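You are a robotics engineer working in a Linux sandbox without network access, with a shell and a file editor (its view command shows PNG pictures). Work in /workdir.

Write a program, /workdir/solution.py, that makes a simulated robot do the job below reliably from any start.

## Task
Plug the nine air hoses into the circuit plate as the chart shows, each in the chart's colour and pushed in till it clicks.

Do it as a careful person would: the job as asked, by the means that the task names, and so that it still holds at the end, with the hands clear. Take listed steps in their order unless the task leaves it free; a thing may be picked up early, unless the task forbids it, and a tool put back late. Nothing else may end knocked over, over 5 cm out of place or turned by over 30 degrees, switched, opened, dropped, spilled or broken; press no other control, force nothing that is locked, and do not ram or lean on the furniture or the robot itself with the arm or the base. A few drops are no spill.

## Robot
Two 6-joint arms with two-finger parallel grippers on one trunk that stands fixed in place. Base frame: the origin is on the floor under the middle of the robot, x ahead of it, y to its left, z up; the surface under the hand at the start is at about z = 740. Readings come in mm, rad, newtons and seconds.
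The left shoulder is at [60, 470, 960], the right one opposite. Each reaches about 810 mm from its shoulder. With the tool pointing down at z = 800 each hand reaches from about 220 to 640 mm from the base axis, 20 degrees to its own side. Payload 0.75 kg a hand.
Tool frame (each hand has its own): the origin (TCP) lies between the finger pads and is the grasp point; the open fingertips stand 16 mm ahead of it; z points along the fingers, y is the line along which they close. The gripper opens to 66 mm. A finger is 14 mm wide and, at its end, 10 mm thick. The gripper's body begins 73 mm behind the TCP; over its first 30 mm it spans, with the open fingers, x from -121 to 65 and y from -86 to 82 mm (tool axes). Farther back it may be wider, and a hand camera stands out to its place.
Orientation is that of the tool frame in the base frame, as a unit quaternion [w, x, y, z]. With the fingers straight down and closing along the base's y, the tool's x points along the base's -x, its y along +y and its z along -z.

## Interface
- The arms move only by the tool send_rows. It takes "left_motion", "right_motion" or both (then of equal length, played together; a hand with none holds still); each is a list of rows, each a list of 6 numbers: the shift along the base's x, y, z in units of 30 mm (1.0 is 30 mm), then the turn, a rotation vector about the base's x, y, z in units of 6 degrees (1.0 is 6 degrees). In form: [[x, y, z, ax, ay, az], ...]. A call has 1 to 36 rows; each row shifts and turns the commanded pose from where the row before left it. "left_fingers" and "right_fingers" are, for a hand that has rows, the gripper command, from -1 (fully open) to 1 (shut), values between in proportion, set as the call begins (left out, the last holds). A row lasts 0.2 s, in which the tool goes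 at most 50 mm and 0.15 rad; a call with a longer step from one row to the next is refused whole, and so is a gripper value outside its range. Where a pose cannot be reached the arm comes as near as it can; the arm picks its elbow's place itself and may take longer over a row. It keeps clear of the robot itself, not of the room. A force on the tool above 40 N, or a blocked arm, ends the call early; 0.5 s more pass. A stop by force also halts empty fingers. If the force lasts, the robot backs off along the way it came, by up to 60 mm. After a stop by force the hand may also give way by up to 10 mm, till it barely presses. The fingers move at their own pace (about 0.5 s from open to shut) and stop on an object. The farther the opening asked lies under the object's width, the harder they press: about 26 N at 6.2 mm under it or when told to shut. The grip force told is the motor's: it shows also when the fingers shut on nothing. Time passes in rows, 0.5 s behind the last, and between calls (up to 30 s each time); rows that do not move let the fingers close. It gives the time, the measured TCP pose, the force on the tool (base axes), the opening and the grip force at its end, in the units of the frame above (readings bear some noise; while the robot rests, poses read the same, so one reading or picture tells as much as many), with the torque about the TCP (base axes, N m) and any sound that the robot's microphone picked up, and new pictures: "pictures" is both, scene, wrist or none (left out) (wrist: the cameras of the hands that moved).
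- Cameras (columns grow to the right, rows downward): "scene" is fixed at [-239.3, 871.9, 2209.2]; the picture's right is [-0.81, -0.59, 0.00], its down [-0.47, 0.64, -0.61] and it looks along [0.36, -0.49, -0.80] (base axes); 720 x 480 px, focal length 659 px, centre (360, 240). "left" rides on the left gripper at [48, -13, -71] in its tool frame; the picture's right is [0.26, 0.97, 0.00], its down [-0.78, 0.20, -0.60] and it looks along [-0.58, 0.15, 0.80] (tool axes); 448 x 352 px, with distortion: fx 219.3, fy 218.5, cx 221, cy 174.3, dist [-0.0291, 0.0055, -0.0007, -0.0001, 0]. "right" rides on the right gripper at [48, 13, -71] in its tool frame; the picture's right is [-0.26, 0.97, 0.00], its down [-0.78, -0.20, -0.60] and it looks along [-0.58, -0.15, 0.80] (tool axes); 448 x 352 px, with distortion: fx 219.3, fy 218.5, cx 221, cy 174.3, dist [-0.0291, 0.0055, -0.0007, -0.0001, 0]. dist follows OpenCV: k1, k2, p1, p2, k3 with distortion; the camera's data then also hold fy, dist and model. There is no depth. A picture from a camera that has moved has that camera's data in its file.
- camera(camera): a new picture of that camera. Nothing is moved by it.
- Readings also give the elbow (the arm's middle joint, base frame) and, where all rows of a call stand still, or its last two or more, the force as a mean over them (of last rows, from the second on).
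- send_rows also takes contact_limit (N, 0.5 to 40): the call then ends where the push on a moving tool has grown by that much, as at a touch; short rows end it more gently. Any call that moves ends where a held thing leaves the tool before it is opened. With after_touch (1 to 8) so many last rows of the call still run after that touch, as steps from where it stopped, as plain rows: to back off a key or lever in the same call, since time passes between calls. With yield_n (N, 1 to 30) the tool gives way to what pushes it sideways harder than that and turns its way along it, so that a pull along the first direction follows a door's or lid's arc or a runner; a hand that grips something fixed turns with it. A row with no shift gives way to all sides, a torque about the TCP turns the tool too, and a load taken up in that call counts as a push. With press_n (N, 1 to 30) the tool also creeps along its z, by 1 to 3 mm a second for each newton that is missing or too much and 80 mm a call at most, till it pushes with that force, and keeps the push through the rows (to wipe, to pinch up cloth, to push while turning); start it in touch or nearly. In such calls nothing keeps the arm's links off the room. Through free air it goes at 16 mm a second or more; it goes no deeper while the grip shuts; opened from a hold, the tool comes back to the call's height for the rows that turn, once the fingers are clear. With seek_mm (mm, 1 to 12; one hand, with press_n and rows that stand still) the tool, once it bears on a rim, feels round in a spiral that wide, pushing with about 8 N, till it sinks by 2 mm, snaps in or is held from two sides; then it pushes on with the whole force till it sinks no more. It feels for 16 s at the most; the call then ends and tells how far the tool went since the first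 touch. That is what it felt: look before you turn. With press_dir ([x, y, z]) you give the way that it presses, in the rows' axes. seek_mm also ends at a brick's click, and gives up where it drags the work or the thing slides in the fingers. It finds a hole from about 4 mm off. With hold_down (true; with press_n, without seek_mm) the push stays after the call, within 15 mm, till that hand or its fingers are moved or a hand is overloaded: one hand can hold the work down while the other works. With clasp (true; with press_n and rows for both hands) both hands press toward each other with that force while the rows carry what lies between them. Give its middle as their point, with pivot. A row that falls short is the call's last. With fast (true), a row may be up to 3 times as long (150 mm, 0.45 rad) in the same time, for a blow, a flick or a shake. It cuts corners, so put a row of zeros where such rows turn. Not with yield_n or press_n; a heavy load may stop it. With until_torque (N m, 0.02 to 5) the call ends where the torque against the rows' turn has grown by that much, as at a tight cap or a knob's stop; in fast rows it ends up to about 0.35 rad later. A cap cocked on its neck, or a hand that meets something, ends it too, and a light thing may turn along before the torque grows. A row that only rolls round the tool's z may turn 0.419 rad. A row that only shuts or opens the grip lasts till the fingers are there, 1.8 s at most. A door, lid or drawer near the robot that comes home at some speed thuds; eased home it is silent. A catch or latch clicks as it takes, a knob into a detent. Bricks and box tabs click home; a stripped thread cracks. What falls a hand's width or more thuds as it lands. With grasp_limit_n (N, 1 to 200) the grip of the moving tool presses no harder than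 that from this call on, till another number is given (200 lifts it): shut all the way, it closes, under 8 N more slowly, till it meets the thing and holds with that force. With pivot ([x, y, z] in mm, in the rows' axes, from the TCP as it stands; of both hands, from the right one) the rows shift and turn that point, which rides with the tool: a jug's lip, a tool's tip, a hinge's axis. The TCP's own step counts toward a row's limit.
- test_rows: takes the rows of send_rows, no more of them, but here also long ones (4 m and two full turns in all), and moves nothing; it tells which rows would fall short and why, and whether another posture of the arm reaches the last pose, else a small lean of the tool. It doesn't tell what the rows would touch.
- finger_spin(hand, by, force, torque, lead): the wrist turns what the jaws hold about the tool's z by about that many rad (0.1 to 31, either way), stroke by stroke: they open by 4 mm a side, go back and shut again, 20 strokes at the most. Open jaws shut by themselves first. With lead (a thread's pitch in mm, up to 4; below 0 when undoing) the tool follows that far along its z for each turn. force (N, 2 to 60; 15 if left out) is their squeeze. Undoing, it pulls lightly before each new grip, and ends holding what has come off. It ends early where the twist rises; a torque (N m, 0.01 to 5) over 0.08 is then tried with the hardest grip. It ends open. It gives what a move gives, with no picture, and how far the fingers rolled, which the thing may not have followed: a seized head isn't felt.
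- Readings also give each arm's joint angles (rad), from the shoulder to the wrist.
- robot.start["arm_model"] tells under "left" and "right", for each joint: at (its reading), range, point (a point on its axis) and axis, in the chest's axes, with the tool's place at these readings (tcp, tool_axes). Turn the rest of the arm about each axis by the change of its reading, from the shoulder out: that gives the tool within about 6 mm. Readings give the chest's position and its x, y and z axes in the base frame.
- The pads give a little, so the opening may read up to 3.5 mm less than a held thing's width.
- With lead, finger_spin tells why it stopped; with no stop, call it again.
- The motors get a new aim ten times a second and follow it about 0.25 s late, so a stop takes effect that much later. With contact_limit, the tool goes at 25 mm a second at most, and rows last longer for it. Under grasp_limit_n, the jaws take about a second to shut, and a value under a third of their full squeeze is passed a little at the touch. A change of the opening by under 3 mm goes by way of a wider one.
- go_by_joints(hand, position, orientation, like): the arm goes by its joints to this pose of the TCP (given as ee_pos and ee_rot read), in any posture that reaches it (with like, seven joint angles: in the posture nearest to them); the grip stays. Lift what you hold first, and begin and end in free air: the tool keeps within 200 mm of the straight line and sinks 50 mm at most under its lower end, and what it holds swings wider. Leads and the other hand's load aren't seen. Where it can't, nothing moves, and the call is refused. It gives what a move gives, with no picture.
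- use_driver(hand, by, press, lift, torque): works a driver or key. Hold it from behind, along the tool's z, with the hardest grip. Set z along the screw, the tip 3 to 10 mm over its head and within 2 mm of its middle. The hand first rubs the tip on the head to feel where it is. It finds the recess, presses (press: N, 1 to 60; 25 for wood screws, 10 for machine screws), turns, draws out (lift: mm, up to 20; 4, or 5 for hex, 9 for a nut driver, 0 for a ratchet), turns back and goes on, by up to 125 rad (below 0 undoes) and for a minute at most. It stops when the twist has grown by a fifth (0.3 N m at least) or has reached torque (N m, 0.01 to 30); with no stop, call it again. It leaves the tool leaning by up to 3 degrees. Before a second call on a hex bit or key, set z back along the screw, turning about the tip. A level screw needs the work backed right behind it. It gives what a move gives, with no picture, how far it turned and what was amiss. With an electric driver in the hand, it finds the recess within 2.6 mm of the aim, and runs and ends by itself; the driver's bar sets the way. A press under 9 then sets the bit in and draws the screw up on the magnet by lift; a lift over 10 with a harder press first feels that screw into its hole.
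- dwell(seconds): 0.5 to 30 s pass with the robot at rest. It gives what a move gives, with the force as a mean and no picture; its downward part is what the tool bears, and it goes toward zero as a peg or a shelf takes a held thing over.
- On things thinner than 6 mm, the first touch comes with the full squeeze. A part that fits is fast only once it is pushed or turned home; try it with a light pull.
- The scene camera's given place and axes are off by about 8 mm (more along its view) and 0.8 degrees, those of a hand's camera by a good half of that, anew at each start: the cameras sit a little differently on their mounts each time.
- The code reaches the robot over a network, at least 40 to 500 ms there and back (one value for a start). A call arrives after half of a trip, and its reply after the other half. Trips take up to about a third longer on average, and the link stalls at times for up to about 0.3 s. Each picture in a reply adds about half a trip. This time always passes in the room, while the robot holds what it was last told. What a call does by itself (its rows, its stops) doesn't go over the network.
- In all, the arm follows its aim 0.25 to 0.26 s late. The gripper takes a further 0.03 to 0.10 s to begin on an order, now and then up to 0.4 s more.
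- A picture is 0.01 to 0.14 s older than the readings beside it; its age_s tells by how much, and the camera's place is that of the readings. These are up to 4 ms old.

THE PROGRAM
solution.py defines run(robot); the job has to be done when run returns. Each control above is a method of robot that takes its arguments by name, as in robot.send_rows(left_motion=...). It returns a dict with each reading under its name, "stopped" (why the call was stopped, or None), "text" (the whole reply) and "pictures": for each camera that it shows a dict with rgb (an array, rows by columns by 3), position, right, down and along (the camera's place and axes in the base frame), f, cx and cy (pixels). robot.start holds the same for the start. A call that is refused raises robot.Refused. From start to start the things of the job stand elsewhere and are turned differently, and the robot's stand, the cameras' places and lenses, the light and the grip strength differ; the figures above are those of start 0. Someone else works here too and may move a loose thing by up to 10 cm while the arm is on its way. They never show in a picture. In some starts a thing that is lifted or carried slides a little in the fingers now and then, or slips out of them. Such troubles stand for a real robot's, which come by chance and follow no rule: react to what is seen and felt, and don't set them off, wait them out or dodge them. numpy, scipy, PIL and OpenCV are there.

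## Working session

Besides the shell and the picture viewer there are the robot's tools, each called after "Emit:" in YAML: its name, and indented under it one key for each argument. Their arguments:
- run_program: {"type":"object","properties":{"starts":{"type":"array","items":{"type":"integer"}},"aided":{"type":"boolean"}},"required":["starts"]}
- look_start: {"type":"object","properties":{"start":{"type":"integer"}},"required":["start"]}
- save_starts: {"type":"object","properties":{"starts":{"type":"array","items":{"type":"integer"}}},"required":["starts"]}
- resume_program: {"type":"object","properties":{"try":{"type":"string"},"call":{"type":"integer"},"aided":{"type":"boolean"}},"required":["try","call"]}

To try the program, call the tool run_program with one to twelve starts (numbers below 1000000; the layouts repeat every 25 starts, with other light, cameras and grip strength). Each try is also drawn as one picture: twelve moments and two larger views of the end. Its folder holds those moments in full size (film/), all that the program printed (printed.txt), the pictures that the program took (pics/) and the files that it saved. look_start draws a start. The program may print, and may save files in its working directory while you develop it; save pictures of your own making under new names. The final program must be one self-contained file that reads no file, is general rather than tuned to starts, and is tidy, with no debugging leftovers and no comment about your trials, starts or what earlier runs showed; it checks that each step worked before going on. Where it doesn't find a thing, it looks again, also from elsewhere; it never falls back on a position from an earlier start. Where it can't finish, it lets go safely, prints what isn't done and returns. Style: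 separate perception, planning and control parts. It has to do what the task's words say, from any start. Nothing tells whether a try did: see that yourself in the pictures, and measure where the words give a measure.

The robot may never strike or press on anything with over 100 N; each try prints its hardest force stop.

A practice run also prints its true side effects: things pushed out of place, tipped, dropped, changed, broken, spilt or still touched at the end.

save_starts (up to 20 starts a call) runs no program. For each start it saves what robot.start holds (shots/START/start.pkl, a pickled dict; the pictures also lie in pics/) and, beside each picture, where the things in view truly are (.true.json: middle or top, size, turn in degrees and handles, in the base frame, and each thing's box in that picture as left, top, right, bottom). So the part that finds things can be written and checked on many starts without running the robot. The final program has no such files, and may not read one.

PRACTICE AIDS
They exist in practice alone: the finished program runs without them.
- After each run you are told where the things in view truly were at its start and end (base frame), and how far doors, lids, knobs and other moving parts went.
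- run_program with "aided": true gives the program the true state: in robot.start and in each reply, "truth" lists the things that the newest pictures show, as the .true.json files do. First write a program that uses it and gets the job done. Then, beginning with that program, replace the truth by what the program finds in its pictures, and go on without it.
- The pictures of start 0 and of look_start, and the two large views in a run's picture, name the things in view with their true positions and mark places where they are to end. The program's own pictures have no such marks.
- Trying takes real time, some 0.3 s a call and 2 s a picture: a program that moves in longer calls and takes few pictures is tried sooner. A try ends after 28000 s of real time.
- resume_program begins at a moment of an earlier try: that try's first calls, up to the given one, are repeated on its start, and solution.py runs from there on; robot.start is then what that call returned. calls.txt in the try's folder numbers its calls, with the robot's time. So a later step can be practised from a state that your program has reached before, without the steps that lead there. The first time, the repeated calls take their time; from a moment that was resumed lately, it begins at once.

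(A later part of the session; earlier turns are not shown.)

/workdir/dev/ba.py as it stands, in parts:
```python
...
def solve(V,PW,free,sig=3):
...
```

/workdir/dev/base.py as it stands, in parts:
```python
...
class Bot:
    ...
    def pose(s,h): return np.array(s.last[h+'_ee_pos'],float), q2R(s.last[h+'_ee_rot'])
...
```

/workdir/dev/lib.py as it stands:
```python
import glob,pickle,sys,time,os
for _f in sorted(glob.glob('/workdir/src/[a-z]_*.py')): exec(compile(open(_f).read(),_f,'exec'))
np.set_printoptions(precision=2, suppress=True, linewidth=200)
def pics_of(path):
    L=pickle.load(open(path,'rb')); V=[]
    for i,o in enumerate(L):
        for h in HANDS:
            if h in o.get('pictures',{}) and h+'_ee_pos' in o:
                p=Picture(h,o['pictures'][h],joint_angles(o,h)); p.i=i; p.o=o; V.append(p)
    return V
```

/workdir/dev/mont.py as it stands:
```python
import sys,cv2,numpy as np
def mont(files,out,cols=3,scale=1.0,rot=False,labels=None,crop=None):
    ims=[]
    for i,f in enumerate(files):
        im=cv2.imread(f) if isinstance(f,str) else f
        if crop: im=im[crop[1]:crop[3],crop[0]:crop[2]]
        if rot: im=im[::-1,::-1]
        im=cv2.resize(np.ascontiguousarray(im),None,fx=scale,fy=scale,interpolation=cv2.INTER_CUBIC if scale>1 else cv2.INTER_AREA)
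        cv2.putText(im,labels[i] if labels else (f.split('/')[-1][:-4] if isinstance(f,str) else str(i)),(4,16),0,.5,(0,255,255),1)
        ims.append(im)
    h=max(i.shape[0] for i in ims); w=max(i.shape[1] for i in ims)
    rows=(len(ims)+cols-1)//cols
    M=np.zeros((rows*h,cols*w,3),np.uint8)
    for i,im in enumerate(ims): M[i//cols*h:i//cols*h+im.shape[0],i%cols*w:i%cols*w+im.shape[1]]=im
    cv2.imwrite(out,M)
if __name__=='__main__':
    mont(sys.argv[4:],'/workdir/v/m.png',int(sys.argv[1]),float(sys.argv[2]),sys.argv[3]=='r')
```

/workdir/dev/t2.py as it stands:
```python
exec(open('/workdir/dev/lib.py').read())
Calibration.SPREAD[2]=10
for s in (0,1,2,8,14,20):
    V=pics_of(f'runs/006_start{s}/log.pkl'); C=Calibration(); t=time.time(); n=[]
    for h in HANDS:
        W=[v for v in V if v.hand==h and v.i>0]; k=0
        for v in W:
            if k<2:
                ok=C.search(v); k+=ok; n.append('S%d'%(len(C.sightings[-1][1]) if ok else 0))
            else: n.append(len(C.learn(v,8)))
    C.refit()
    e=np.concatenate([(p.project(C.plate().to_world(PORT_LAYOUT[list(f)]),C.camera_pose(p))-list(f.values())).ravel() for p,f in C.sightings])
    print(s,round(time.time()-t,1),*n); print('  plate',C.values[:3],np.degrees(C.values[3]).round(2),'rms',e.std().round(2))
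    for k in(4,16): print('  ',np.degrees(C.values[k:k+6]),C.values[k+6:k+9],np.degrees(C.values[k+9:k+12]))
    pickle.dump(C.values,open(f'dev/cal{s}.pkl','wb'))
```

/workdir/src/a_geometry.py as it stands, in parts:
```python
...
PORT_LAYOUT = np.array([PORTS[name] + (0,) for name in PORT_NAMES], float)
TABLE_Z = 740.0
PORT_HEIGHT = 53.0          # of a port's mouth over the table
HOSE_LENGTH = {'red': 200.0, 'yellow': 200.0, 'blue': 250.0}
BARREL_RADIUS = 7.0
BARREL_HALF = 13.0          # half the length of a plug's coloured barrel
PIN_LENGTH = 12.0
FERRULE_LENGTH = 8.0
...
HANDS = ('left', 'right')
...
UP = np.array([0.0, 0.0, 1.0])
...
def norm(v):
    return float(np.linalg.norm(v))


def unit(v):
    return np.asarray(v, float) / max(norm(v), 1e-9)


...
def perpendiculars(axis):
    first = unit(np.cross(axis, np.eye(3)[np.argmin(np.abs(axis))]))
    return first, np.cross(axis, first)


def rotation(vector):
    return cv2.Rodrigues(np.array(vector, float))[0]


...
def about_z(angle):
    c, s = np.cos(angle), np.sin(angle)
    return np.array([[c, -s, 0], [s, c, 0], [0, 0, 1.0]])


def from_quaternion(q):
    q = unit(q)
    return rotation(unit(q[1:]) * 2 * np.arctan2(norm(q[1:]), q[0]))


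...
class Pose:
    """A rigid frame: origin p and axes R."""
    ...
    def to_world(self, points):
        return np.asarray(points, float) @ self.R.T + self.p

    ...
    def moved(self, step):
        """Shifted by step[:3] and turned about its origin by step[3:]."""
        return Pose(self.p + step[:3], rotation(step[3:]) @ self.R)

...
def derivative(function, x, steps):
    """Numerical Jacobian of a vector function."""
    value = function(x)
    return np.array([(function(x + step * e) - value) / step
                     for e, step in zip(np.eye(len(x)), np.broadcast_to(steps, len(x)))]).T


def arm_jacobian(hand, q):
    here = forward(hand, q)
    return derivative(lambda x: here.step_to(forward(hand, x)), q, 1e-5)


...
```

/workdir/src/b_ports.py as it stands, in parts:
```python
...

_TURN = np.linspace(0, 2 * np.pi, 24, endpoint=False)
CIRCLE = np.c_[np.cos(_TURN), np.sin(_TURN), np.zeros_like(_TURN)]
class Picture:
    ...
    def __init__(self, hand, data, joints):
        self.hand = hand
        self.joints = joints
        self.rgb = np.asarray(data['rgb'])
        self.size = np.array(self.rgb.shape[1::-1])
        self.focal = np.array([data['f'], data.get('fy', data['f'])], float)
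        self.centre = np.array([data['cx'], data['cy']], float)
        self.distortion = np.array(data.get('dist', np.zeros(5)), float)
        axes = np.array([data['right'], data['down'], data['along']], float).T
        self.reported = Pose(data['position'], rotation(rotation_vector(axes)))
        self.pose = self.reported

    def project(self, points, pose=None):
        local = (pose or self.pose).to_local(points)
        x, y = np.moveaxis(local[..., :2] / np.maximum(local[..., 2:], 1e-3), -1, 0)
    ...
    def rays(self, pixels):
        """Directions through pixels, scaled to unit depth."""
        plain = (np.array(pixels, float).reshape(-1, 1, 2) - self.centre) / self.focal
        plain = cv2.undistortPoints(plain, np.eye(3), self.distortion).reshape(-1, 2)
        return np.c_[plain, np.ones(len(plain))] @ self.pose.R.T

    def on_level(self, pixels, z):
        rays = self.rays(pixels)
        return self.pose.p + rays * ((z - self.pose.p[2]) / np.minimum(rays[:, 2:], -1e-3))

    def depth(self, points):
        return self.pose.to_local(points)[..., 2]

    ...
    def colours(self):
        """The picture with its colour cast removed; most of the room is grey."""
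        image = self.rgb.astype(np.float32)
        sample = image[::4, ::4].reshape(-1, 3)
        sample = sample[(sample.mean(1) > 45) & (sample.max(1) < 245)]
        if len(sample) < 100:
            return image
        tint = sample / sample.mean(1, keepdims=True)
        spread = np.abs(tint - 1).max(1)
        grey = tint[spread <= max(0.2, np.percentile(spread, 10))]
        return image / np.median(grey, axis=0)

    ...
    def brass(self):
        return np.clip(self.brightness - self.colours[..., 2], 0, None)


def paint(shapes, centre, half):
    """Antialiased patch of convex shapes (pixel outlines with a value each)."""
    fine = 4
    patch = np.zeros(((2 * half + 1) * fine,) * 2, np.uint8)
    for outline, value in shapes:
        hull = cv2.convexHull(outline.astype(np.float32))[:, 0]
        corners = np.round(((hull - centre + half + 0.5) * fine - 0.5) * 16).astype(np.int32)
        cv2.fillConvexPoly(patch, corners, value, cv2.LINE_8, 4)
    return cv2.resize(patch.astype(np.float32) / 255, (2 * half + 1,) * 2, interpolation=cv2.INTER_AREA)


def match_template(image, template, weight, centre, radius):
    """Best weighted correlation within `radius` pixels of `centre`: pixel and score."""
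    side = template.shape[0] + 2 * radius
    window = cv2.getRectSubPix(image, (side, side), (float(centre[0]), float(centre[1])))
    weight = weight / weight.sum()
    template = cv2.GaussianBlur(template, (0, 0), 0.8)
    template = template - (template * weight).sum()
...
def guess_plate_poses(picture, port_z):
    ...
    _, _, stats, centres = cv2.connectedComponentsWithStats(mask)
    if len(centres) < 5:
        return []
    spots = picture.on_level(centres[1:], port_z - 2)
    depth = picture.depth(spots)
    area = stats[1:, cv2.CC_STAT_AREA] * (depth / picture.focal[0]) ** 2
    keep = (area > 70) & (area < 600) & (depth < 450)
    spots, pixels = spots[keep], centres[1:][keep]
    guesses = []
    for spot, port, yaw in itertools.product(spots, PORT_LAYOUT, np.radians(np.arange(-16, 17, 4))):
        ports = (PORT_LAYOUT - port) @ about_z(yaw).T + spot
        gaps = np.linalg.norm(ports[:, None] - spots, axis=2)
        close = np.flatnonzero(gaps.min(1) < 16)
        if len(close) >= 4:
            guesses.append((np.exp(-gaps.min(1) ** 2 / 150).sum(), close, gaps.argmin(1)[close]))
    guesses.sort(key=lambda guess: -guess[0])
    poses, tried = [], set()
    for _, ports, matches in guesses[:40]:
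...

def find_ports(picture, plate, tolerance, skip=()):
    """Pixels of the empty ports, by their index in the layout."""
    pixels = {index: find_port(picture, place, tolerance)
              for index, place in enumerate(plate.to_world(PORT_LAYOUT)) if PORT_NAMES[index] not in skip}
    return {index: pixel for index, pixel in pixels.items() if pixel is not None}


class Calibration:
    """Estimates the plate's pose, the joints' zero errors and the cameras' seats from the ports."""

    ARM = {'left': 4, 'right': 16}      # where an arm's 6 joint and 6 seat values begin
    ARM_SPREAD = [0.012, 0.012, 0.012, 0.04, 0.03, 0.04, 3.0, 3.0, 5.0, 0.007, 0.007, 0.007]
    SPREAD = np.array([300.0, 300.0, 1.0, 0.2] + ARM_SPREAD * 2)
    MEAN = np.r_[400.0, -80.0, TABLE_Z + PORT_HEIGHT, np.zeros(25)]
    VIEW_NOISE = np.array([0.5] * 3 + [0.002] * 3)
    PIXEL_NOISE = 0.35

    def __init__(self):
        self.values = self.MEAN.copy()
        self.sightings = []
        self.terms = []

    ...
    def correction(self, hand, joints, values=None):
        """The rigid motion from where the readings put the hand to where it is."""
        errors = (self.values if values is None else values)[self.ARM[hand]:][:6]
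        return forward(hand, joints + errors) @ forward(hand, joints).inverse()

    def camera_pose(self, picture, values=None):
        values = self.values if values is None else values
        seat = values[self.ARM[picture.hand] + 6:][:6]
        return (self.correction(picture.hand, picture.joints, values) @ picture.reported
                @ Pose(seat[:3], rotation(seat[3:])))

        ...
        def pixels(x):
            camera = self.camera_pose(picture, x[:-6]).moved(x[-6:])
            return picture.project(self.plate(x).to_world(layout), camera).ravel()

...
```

View /workdir/v/m.png

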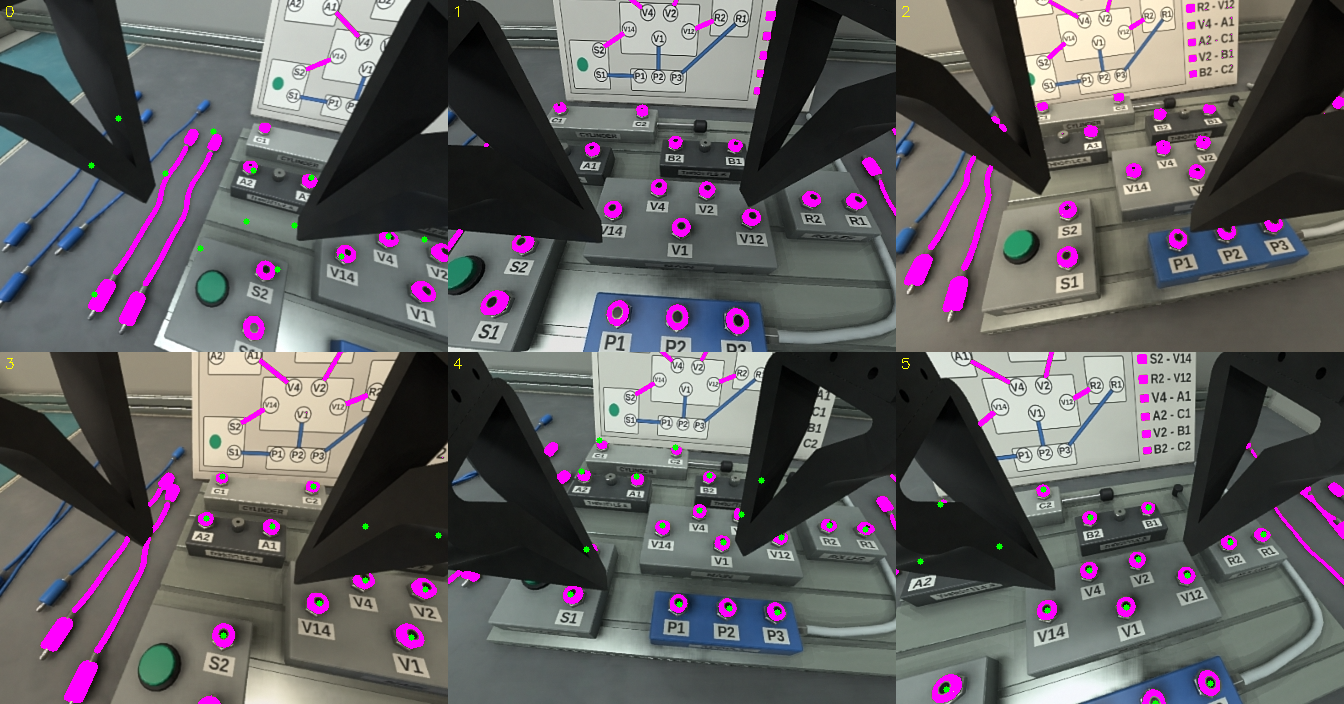

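```bash
cd /workdir; python3 - <<'E'
s=open('src/b_ports.py').read()
a=s.index("    guesses = []\n    for spot, port, yaw"); b=s.index("def find_ports(")
s=s[:a]+'''    guesses = {}
    for spot, port, yaw in itertools.product(spots, PORT_LAYOUT, np.radians(np.arange(-16, 17, 4))):
        plate = Pose(spot - about_z(yaw) @ port, about_z(yaw))
        gaps = np.linalg.norm(plate.to_world(PORT_LAYOUT)[:, None] - spots, axis=2)
        close = np.flatnonzero(gaps.min(1) < 14)
        if len(close) >= 5:
            guesses[tuple(close), tuple(gaps.argmin(1)[close])] = plate
    poses = []
    for ports, matches in sorted(guesses, key=lambda pairs: -len(pairs[0]))[:8]:
        plate, layout = guesses[ports, matches], PORT_LAYOUT[list(ports)] - 2 * UP
        step = robust_fit(lambda x: (picture.project(plate.moved(x).to_world(layout))
                                     - pixels[list(matches)]).ravel() / 2, [25] * 3 + [0.1] * 3)
        poses.append(plate.moved(step))
    return poses


'''+s[b:]
s=s.replace("TABLE_Z + PORT_HEIGHT, np.zeros(25)","TABLE_Z + PORT_HEIGHT, np.zeros(25)")
open('src/b_ports.py','w').write(s)
s=open('src/a_geometry.py').read()
s=s.replace("def arm_jacobian(",'''def robust_fit(errors, spread, rounds=5):
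    """The step x, expected near 0 within `spread`, that makes most of errors(x) small."""
    spread = np.array(spread, float)
    x = np.zeros(len(spread))
    for _ in range(rounds):
        error, J = errors(x), derivative(errors, x, spread * 1e-4)
        weighted = J.T / (1 + (error / 2) ** 2)
        x -= np.linalg.solve(weighted @ J + np.diag(spread ** -2), weighted @ error + x / spread ** 2)
    return x


def arm_jacobian(''')
s=s.replace("PORT_HEIGHT = 53.0 ","PORT_HEIGHT = 52.5 ")
open('src/a_geometry.py','w').write(s)
E
export OMP_NUM_THREADS=1 OPENBLAS_NUM_THREADS=1; sed -i 's/^Calibration.SPREAD.*//' dev/t2.py; python3 dev/t2.py
cat > dev/t4.py <<'E'
exec(open('/workdir/dev/lib.py').read())
from mont import mont
ims=[]
for s in (0,1,2,8,14,20):
    V=pics_of(f'runs/006_start{s}/log.pkl'); C=Calibration(); C.values=pickle.load(open(f'dev/cal{s}.pkl','rb'))
    for h in HANDS:
        p=[v for v in V if v.hand==h][3]; p.pose=C.camera_pose(p)
        T=C.correction(h,p.joints)@Pose(p.o[h+'_ee_pos'],from_quaternion(p.o[h+'_ee_rot']))
        for y in(-33,33):
            uv=p.project(T.to_world([0,y,16])); im=cv2.getRectSubPix(p.rgb[...,::-1].copy(),(41,41),tuple(uv)); im=cv2.resize(im,None,fx=4,fy=4,interpolation=cv2.INTER_CUBIC); cv2.circle(im,(82,82),2,(0,255,0),-1); ims.append(im)
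mont(ims,'v/m.png',8,1,True)
E
python3 dev/t4.py
```

```text
0 23.1 S9 S11 7 10 12 9 8 9 9 5 16 10 7 13 4 0 0 0 S8 S17 10 9 11 7 7 4 8 8 11 9 8 12 7 0 0 1
  plate [362.78 -72.   791.91] -0.34 rms 0.33
   [ 0.28  0.42 -0.5  -0.02 -0.6   2.74] [-1.99 -0.35  2.3 ] [-0.01  0.18  0.06]
   [-0.35  0.26 -0.17 -0.28  0.35  1.64] [ 0.2   1.24 -1.13] [-0.3  -0.09 -0.01]
1 23.2 S8 S12 7 10 12 8 8 8 8 5 15 10 6 14 4 0 0 0 S9 S16 9 10 10 6 7 4 6 9 12 9 7 11 6 0 0 2
  plate [356.89 -69.67 792.94] -0.01 rms 0.3
   [-0.1  -0.29  0.11  0.39  1.16 -1.59] [-1.71  2.8   2.74] [0.06 0.15 0.2 ]
   [-0.11  0.01 -0.1   0.45  1.43 -0.57] [-1.69 -0.4   0.34] [-0.45  0.15  0.12]
2 20.7 S6 S11 6 9 12 8 7 7 10 5 16 10 6 13 4 0 0 0 S9 S16 9 10 10 5 5 5 6 7 11 10 8 11 8 0 0 2
  plate [355.81 -66.92 793.11] 0.19 rms 0.36
   [-0.3  -0.43  0.57 -0.04  1.72  0.18] [-1.89  3.48 -7.63] [-0.1  -0.05 -0.  ]
   [-0.72 -0.24 -0.05  3.02  1.21  0.52] [-2.33 -0.7   3.45] [-0.03  0.25  0.25]
8 20.0 S0 S9 S0 S11 13 8 8 7 5 3 5 4 3 7 1 0 0 0 S13 S13 13 9 2 7 2 7 5 9 8 7 3 6 10 2 0 2
  plate [ 462.45 -115.57  793.09] 0.34 rms 0.39
   [ 0.07  0.12  0.24 -2.02  0.61  1.02] [-1.8   1.97 -0.91] [-0.06  0.5   0.37]
   [-0.06 -0.06 -0.52  1.65 -0.58  0.83] [1.49 2.27 0.11] [0.25 0.04 0.03]
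14 21.1 S9 S12 8 14 13 10 7 5 8 6 15 9 5 11 3 0 0 0 S10 S15 8 12 10 10 5 6 8 9 14 9 5 11 7 0 0 2
  plate [412.17 -69.78 791.41] -0.21 rms 0.59
   [ 1.45  0.85 -0.48 -4.27 -0.63 -1.92] [-2.74 -3.75  1.45] [-0.15  0.09  0.19]
   [ 0.38  0.31 -0.34 -1.43 -0.11 -0.43] [ 1.03 -2.97 -2.26] [-0.1   0.09  0.03]
20 22.4 S0 S10 S0 S11 13 11 10 8 6 4 14 7 5 9 2 0 0 0 S13 S14 12 9 9 8 4 5 7 9 12 7 3 9 10 1 1 3
  plate [ 406.23 -126.12  791.87] -0.75 rms 0.38
   [ 0.59  0.26 -0.73  0.66 -0.17 -2.33] [-2.44  2.54 -5.  ] [-0.13 -0.15  0.02]
   [ 0.05  0.03  0.29 -2.45  2.06  2.34] [-0.74  0.27 -8.68] [-0.68  0.36  0.37]
```

View /workdir/v/m.png

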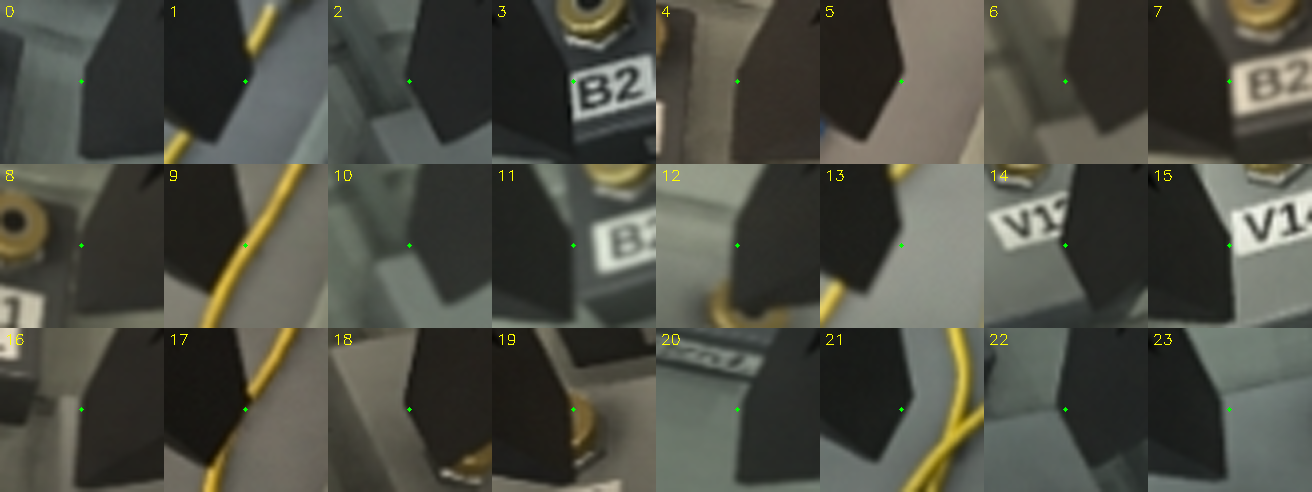

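```bash
cd /workdir; cat > dev/t5.py <<'E'
exec(open('/workdir/dev/lib.py').read())
from mont import mont
ims=[]
for s in (0,1,2,8,14,20):
    V=pics_of(f'runs/006_start{s}/log.pkl')
    for h in HANDS:
        p=[v for v in V if v.hand==h][15]
        ims.append(np.clip(p.colours[...,::-1],0,255).astype(np.uint8))
        c=p.colours; mx=c.max(2); mn=c.min(2); sat=(mx-mn)/(mx+8); hue=cv2.cvtColor(c/255,cv2.COLOR_RGB2HSV)[...,0]
        out=[]
        for lo,hi in((-20,20),(35,65),(190,235)):
            m=(((hue-lo)%360)<hi-lo)&(sat>.35); m=cv2.erode(m.astype(np.uint8),np.ones((7,7)))>0
            if m.sum()>20: out.append(f'h{np.percentile((hue[m]+60)%360-60,[5,50,95]).round()} s{np.percentile(sat[m],[5,50,95])} v{np.percentile(mx[m],[5,50,95]).round()}')
        print(s,h,*out)
mont(ims,'v/m.png',4,.8,True)
E
export OMP_NUM_THREADS=1 OPENBLAS_NUM_THREADS=1; python3 dev/t5.py
```

```text
0 left h[44. 46. 46.] s[0.62 0.75 0.8 ] v[168. 223. 252.] h[215. 217. 218.] s[0.48 0.57 0.67] v[ 88. 159. 187.]
0 right h[1. 2. 3.] s[0.53 0.61 0.68] v[120. 150. 171.] h[218. 219. 221.] s[0.39 0.44 0.5 ] v[133. 182. 187.]
1 left h[46. 47. 55.] s[0.59 0.77 0.85] v[163. 221. 233.] h[216. 217. 218.] s[0.48 0.58 0.67] v[101. 185. 207.]
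1 right h[1. 3. 4.] s[0.53 0.62 0.69] v[106. 152. 176.] h[219. 220. 221.] s[0.4  0.43 0.49] v[137. 191. 195.]
2 left h[46. 47. 50.] s[0.56 0.73 0.81] v[179. 231. 245.] h[215. 216. 218.] s[0.47 0.57 0.65] v[101. 180. 208.]
2 right h[2. 3. 3.] s[0.56 0.66 0.69] v[ 95. 166. 185.] h[218. 219. 220.] s[0.39 0.43 0.5 ] v[142. 192. 198.]
8 left h[47. 48. 55.] s[0.55 0.74 0.83] v[203. 248. 252.] h[214. 215. 216.] s[0.57 0.66 0.68] v[201. 229. 253.]
8 right h[2. 2. 3.] s[0.53 0.64 0.69] v[154. 178. 210.] h[217. 219. 220.] s[0.43 0.5  0.53] v[116. 170. 199.]
14 left h[46. 47. 48.] s[0.69 0.81 0.85] v[122. 182. 220.] h[216. 217. 219.] s[0.47 0.57 0.66] v[ 66. 125. 150.]
14 right h[1. 3. 4.] s[0.55 0.67 0.71] v[103. 136. 156.] h[218. 219. 221.] s[0.39 0.48 0.54] v[132. 177. 186.]
20 left h[45. 46. 47.] s[0.65 0.78 0.83] v[ 48. 202. 237.] h[215. 216. 218.] s[0.49 0.58 0.65] v[ 67. 141. 191.]
20 right h[2. 2. 3.] s[0.58 0.67 0.7 ] v[107. 138. 161.] h[219. 220. 222.] s[0.37 0.41 0.47] v[153. 180. 185.]
```

View /workdir/v/m.png

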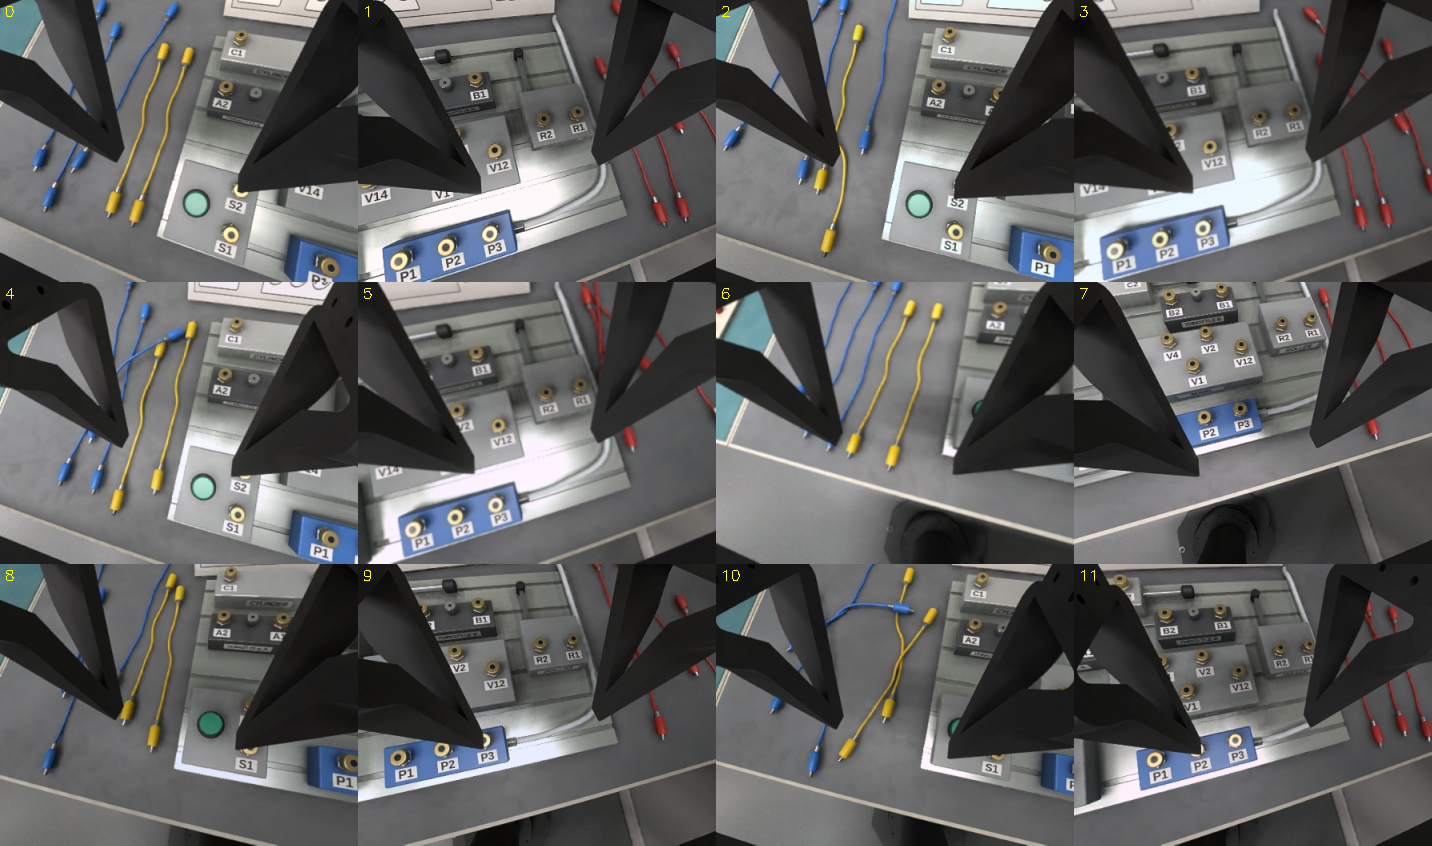

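```bash
cd /workdir; python3 - <<'E'
s=open('src/b_ports.py').read()
s=s.replace('''        self.pose = self.reported

''','''        self.pose = self.reported
        self._purity = {}

''',1)
s=s.replace('''        return np.clip(self.brightness - self.colours[..., 2], 0, None)
''','''        return np.clip(self.brightness - self.colours[..., 2], 0, None)

    def purity(self, colour):
        """Per pixel, how much it has of a hose's colour: about 1 on it and 0 off it."""
        if colour not in self._purity:
            hue, saturation = TINTS[colour]
            top, bottom = self.colours.max(2), self.colours.min(2)
            hues = cv2.cvtColor(self.colours / 255, cv2.COLOR_RGB2HSV)[..., 0]
            off = np.abs((hues - hue + 180) % 360 - 180)
            self._purity[colour] = np.clip((top - bottom - 5) / (top + 5) / saturation, 0, 1) * np.clip(
                (24 - off) / 10, 0, 1)
        return self._purity[colour]


def sample(image, pixels):
    """Interpolated values of an image at an array of pixels."""
    flat = np.asarray(pixels, np.float32).reshape(-1, 1, 2)
    values = cv2.remap(image, flat, None, cv2.INTER_LINEAR, borderMode=cv2.BORDER_REPLICATE)
    return values.reshape(np.shape(pixels)[:-1] + image.shape[2:])
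''')
s=s.replace("sample = image[::4, ::4].reshape(-1, 3)\n        sample = sample[(sample.mean(1) > 45) & (sample.max(1) < 245)]\n        if len(sample) < 100:\n            return image\n        tint = sample / sample.mean(1, keepdims=True)","lit = image[::4, ::4].reshape(-1, 3)\n        lit = lit[(lit.mean(1) > 45) & (lit.max(1) < 245)]\n        if len(lit) < 100:\n            return image\n        tint = lit / lit.mean(1, keepdims=True)")
s=s.replace("_TURN = np","TINTS = {'red': (2, 0.60), 'yellow': (47, 0.72), 'blue': (216, 0.55)}     # hue and saturation\n_TURN = np",1)
open('src/b_ports.py','w').write(s)
E
cat > src/c_plugs.py <<'E'

# =============================================================================
# Perception: plugs and hoses
# =============================================================================

# The barrel's outline as (place along the axis, radius); the pin is at the positive end.
BARREL_PROFILE = [(-BARREL_HALF, BARREL_RADIUS - 1.8), (2.0 - BARREL_HALF, BARREL_RADIUS),
                  (BARREL_HALF - 0.7, BARREL_RADIUS), (BARREL_HALF, BARREL_RADIUS - 0.7)]


class Plug:
    """The middle of a plug's barrel and the direction in which its pin points."""

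    def __init__(self, centre, axis, quality=0.0):
        self.centre = np.array(centre, float)
        self.axis = unit(axis)
        self.quality = quality      # the share of its outline that the pictures bear out

    def point(self, along):
        return self.centre + np.multiply.outer(along, self.axis)

    @property
    def tip(self):
        return self.point(BARREL_HALF + PIN_LENGTH)

    @property
    def tail(self):
        return self.point(-BARREL_HALF - FERRULE_LENGTH)

    def carried(self, pose):
        """The same plug, given in the frame `pose`, in that frame's parent."""
        return Plug(pose.to_world(self.centre), pose.R @ self.axis, self.quality)

    def reversed(self):
        return Plug(self.centre, -self.axis, self.quality)

    def surface(self):
        across = CIRCLE[:, :2] @ np.array(perpendiculars(self.axis))
        return np.vstack([self.point(along) + radius * across for along, radius in BARREL_PROFILE])


def outline(picture, plug, count=48):
    """Evenly spread points of the barrel's silhouette and their outward normals in the picture."""
    points = plug.surface()
    hull = cv2.convexHull(picture.project(points).astype(np.float32), returnPoints=False)[:, 0]
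    points = points[np.r_[hull, hull[0]]]
    pixels = picture.project(points)
    run = np.r_[0, np.cumsum(np.linalg.norm(np.diff(pixels, axis=0), axis=1))]
    marks = (np.arange(count) + 0.5) * run[-1] / count
    spread = np.stack([np.interp(marks, run, coordinate) for coordinate in points.T], 1)
    tangents = np.diff(pixels, axis=0)[np.clip(np.searchsorted(run, marks) - 1, 0, len(hull) - 1)]
    normals = tangents[:, ::-1] * [1, -1] / (np.linalg.norm(tangents, axis=1, keepdims=True) + 1e-9)
    outward = np.sign(np.sum(normals * (picture.project(spread) - pixels.mean(0)), axis=1))
    return spread, normals * outward[:, None]


def find_edges(picture, colour, pixels, normals, reach):
    """How far along each normal the colour ends; NaN where it does not within `reach` pixels."""
    offsets = np.arange(-reach - 3, reach + 3.1, 0.5)
    lines = pixels[:, None] + offsets[None, :, None] * normals[:, None]
    purity, colours = sample(picture.purity(colour), lines), sample(picture.colours, lines)
    drop = (purity[:, :-12] + purity[:, 3:-9] - purity[:, 9:-3] - purity[:, 12:]) / 2
    best = np.argmax(drop - 0.25 * (offsets[6:-6] / reach) ** 2, axis=1)
    rows = np.arange(len(pixels))
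    window = colours[rows[:, None], best[:, None] + np.arange(1, 12)]
    contrast = window[:, 0] - window[:, -1]
    strength = np.sum(contrast ** 2, axis=1)
    inside = np.einsum('nkc,nc->nk', window - window[:, -1:], contrast) / (strength[:, None] + 1e-6)
    edge = offsets[best + 1] + 0.5 * (np.clip(inside, 0, 1).sum(1) - 0.5)
    seen = (drop[rows, best] > 0.3) & (strength > 12 ** 2) & np.all((pixels > 2) & (pixels < picture.size - 3), 1)
    return np.where(seen, edge, np.nan)


def fit_plug(pictures, colour, guess, prior, reach=6):
    """Fit the barrel's silhouette to the pictures. prior(plug) lists errors in standard deviations."""
    plug = guess
    for span in (reach, reach, 4, 3, 3):
        edges = []
        for picture in pictures:
            points, normals = outline(picture, plug)
            pixels = picture.project(points)
            offsets = find_edges(picture, colour, pixels, normals, span)
            seen = np.isfinite(offsets)
            edges.append((picture, points[seen] - plug.centre, normals[seen],
                          (pixels + offsets[:, None] * normals)[seen]))
        turns = np.array(perpendiculars(plug.axis))

        def moved(x):
            return Plug(plug.centre + x[:3], rotation(x[3:] @ turns) @ plug.axis)

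        def misfit(x):
            turn = rotation(x[3:] @ turns)
            return np.concatenate([np.sum((picture.project(plug.centre + x[:3] + arms @ turn.T) - found) * normals, 1)
                                   for picture, arms, normals, found in edges])

        step = robust_fit(lambda x: misfit(x) / (span / 6), [8, 8, 8, 0.3, 0.3], 3, lambda x: prior(moved(x)))
        agreeing = np.sum(np.abs(misfit(step)) < 1.0)
        plug = moved(step)
    plug.quality = agreeing / (48 * len(pictures))
    return plug


def barrel_blobs(picture, colour):
    """Thick patches of a hose's colour: centre pixel, long direction, width and length in pixels."""
    mask = (cv2.GaussianBlur(picture.purity(colour), (0, 0), 0.7) > 0.55).astype(np.uint8)
    mask = ndimage.binary_fill_holes(mask, np.ones((3, 3))) & (
        cv2.morphologyEx(mask, cv2.MORPH_CLOSE, np.ones((5, 5), np.uint8)) > 0)
    thickness = cv2.distanceTransform(mask.astype(np.uint8), cv2.DIST_L2, cv2.DIST_MASK_PRECISE)
    unclaimed, blobs = thickness.copy(), []
    while unclaimed.max() > 2.2 and len(blobs) < 30:
        row, column = np.unravel_index(unclaimed.argmax(), unclaimed.shape)
        radius = float(unclaimed[row, column])
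        labels, _ = ndimage.label(unclaimed > 0.62 * radius, np.ones((3, 3)))
        core = labels == labels[row, column]
        body = cv2.distanceTransform((~core).astype(np.uint8), cv2.DIST_L2, 5) < 0.62 * radius + 0.5
        unclaimed[cv2.dilate(body.astype(np.uint8), np.ones((3, 3), np.uint8)) > 0] = 0
        pixels = np.argwhere(body & mask)[:, ::-1].astype(float)
        variances, directions = np.linalg.eigh(np.cov(pixels.T))
        blobs.append((pixels.mean(0), directions[:, 1], 2 * radius - 0.5, np.sqrt(12 * variances[1])))
    return blobs


def hose_evidence(picture, colour, plug):
    """How clearly a hose of the colour leaves the plug's tail, from 0 to 1."""
    across = unit(np.cross(plug.axis, plug.centre - picture.pose.p))
    fans = [plug.tail + np.outer(np.arange(3, 16, 2), unit(slant * across - plug.axis))
            for slant in np.linspace(-0.5, 0.5, 9)]
    return float(sample(picture.purity(colour), picture.project(np.array(fans))).mean(1).max())


def pin_forward(picture, colour, plug):
    return max((plug, plug.reversed()), key=lambda option: hose_evidence(picture, colour, option))


def lying_prior(plug):
    return np.array([(plug.centre[2] - TABLE_Z - BARREL_RADIUS - 0.5) / 1.5, plug.axis[2] / 0.05])


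def lying_plugs(picture, colour):
    """The plugs of a colour that lie on the table."""
    plugs = []
    for pixel, direction, width, length in barrel_blobs(picture, colour):
        centre, ahead = picture.on_level([pixel, pixel + direction], TABLE_Z + BARREL_RADIUS)
        size = width * picture.depth(centre) / picture.focal[0] / (2 * BARREL_RADIUS)
        if 0.7 < size < 1.4 and length > 1.1 * width:
            plug = fit_plug([picture], colour, Plug(centre, ahead - centre), lying_prior, 4)
            plug = fit_plug([picture], colour, pin_forward(picture, colour, plug), lying_prior, 3)
            if plug.quality > 0.6:
                plugs.append(plug)
    return plugs


def hanging_prior(plug):
    return plug.axis[:2] / 0.35


def hanging_plugs(picture, colour):
    """The plugs of a colour that could be hanging in the air, placed by their apparent size."""
    plugs = []
    for pixel, direction, width, length in barrel_blobs(picture, colour):
        if width > 7 and length < 2.8 * width:
            ray, ahead = picture.rays([pixel, pixel + direction])
            centre = picture.pose.p + ray * 2 * BARREL_RADIUS * picture.focal[0] / width * np.sqrt(norm(ray))
            edge_on = unit(np.cross(ray, ahead))
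            axis = edge_on[2] * edge_on - UP if length > 1.3 * width else -UP
            plug = fit_plug([picture], colour, Plug(centre, axis), hanging_prior)
            if plug.quality > 0.5:
                plugs.append(plug)
    return plugs

E
python3 - <<'E'
s=open('/workdir/src/a_geometry.py').read()
a=s.index("def robust_fit"); b=s.index("def arm_jacobian")
s=s[:a]+'''def robust_fit(errors, spread, rounds=5, prior=None):
    """The step x, expected near 0 within `spread`, that makes most of errors(x) and all of prior(x) small."""
    spread = np.array(spread, float)
    x = np.zeros(len(spread))
    for _ in range(rounds):
        error, J = errors(x), derivative(errors, x, spread * 1e-4)
        weighted = J.T / (1 + (error / 2) ** 2)
        matrix, vector = weighted @ J + np.diag(spread ** -2), weighted @ error + x / spread ** 2
        if prior:
            J = derivative(prior, x, spread * 1e-4)
            matrix, vector = matrix + J.T @ J, vector + J.T @ prior(x)
        x -= np.linalg.solve(matrix, vector)
    return x


'''+s[b:]
open('/workdir/src/a_geometry.py','w').write(s)
E
cat >> dev/lib.py <<'E'
from mont import mont
def drawplug(im,p,plug,col=(0,255,0),S=1):
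    pts,_=outline(p,plug); f=lambda P: np.round(((np.clip(p.project(P),-2000,2000)+.5)*S-.5)*8).astype(np.int32)
    cv2.polylines(im,[f(pts)],True,col,1,cv2.LINE_AA,3); cv2.polylines(im,[f(plug.point(np.array([BARREL_HALF,BARREL_HALF+PIN_LENGTH])))],False,col,1,cv2.LINE_AA,3)
def big(p,S=1): return cv2.resize(p.rgb[...,::-1].copy(),None,fx=S,fy=S,interpolation=cv2.INTER_CUBIC)
def crop(p,plugs,P=None,half=50,S=4):
    im=big(p,S)
    for pl,c in zip(plugs,[(0,255,0),(255,0,255),(255,255,0),(255,255,255)]*9): drawplug(im,p,pl,c,S)
    uv=(p.project(plugs[0].centre if P is None else P)+.5)*S
    return cv2.getRectSubPix(im,(2*half*S,)*2,(float(round(uv[0]))+.5,float(round(uv[1]))+.5))
E
cat > dev/t6.py <<'E'
exec(open('/workdir/dev/lib.py').read())
import json
ims=[]
for s in (0,1,2,8,14,20):
    V=pics_of(f'runs/006_start{s}/log.pkl'); C=Calibration(); C.values=pickle.load(open(f'dev/cal{s}.pkl','rb'))
    T=[]
    for f in glob.glob(f'shots/{s}/pics/*.true.json'):
        j=json.load(open(f)); T+=[t for t in (j if isinstance(j,list) else j['things'])]
    if s==0: print(T[:3])
    for h in HANDS:
      for k in (16,17):
        p=[v for v in V if v.hand==h][k]; p.pose=C.camera_pose(p); im=big(p); t=time.time()
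        for col in (('blue','yellow') if h=='left' else ('red',)):
            for pl in lying_plugs(p,col):
                drawplug(im,p,pl)
                if s in(0,14): print(s,h,k,col,pl.centre,pl.axis,round(pl.quality,2))
        if k==16: ims.append(im)
print(time.time()-t)
mont(ims,'v/m.png',4,.8,True)
E
export OMP_NUM_THREADS=1 OPENBLAS_NUM_THREADS=1; python3 dev/t6.py
```

```text
[{'name': 'air hose', 'centre': [443.0, 358.0, 743.0], 'corners': [[319.0, 352.0, 747.0], [568.0, 364.0, 747.0], [568.0, 364.0, 747.0], [319.0, 352.0, 747.0]], 'top_z': 747.0, 'box': [226, 311, 302, 360]}, {'name': 'hose plug', 'centre': [298.0, 351.0, 747.0], 'size': [14.0, 14.0, 45.0], 'yaw': -87.0, 'tilt': 90, 'foot_top_z': [740.0, 754.0], 'box': [301, 359, 316, 370]}, {'name': 'hose plug', 'centre': [588.0, 365.0, 747.0], 'size': [14.0, 14.0, 45.0], 'yaw': -87.0, 'tilt': 90, 'foot_top_z': [740.0, 754.0], 'box': [213, 303, 226, 313]}]
0 left 16 blue [253.79 307.19 743.3 ] [-1.   -0.04  0.01] 1.0
0 left 16 blue [318.25 283.18 746.37] [-0.98  0.2  -0.04] 1.0
0 left 16 blue [302.28 349.9  746.26] [-1.   -0.04 -0.02] 1.0
0 left 16 blue [548.01 313.56 744.99] [ 0.98  0.06 -0.17] 0.94
0 left 16 blue [605.74 224.44 745.3 ] [ 0.96 -0.18 -0.21] 0.92
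0 left 16 blue [594.77 363.3  745.46] [ 0.98  0.1  -0.15] 0.88
0 left 16 yellow [275.92 174.2  744.69] [1.   0.01 0.03] 0.77
0 left 16 yellow [276.84 209.99 743.36] [-1.   -0.01 -0.01] 1.0
0 left 16 yellow [520.44 213.63 744.58] [ 0.98 -0.03 -0.19] 0.92
0 left 17 blue [317.56 283.09 745.04] [-0.98  0.2   0.02] 1.0
0 left 17 blue [252.58 306.96 743.73] [-0.99 -0.01 -0.11] 0.92
0 left 17 blue [300.79 351.12 743.68] [-1.   -0.07  0.04] 0.94
0 left 17 yellow [274.33 172.09 741.64] [-1.   -0.01 -0.03] 0.96
0 left 17 yellow [275.15 208.97 742.38] [-1.   -0.03 -0.06] 0.96
0 right 16 red [ 241.59 -337.84  743.83] [-1.   -0.04 -0.05] 0.94
0 right 16 red [ 236.39 -376.95  743.62] [-1.    0.09 -0.04] 0.96
0 right 16 red [ 251.4  -497.65  743.91] [-1.   -0.03 -0.01] 1.0
0 right 16 red [ 479.2  -402.53  745.63] [-0.97  0.2   0.11] 0.75
0 right 16 red [ 485.14 -330.96  744.3 ] [ 0.99  0.01 -0.17] 0.94
0 right 16 red [ 493.74 -489.37  745.27] [ 0.99 -0.04 -0.11] 0.98
0 right 16 red [ 603.   -410.72  745.82] [ 1.    0.01 -0.09] 0.9
0 right 17 red [ 250.5  -498.02  744.03] [-0.98 -0.15 -0.11] 0.98
0 right 17 red [ 235.87 -376.7   744.5 ] [-0.99  0.05 -0.1 ] 0.9
0 right 17 red [ 241.49 -337.65  744.96] [-1.   -0.04 -0.08] 0.92
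14 left 16 blue [287.79 321.55 744.19] [-1.   -0.04 -0.01] 1.0
14 left 16 blue [410.93 255.7  741.98] [-0.99  0.16  0.04] 0.94
14 left 16 blue [401.63 335.73 742.62] [-1.   -0.08  0.03] 0.98
14 left 16 blue [579.54 331.75 744.51] [ 0.97  0.07 -0.23] 0.92
14 left 16 yellow [342.94 176.96 744.41] [-1.    0.    0.06] 1.0
14 left 16 yellow [582.99 183.31 744.47] [ 0.98 -0.06 -0.18] 0.9
14 left 16 yellow [611.5  202.88 744.71] [ 0.97 -0.14 -0.2 ] 0.92
14 left 17 blue [400.57 334.66 743.4 ] [-1.   -0.07 -0.  ] 0.94
14 left 17 blue [409.53 255.13 742.73] [-0.99  0.15 -0.02] 0.92
14 left 17 blue [286.31 321.75 742.33] [-1.   -0.04 -0.01] 0.98
14 right 16 red [ 288.32 -515.44  745.07] [-1.   -0.09 -0.01] 1.0
14 right 16 red [ 316.41 -360.14  746.2 ] [-0.99  0.14  0.03] 1.0
14 right 16 red [ 530.72 -495.82  745.26] [-0.95  0.28  0.17] 0.73
14 right 16 red [ 557.02 -388.91  745.15] [ 0.97 -0.17 -0.17] 0.94
14 right 16 red [ 636.84 -400.91  746.13] [ 0.98  0.13 -0.14] 0.92
14 right 16 red [ 637.95 -350.52  745.85] [ 0.99 -0.01 -0.13] 0.9
14 right 17 red [ 395.57 -362.47  751.91] [-0.98 -0.05 -0.17] 0.62
14 right 17 red [ 287.45 -517.25  743.89] [-1.   -0.04  0.02] 1.0
14 right 17 red [ 316.23 -360.42  745.19] [-0.99  0.1  -0.04] 1.0
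0.370452880859375
```

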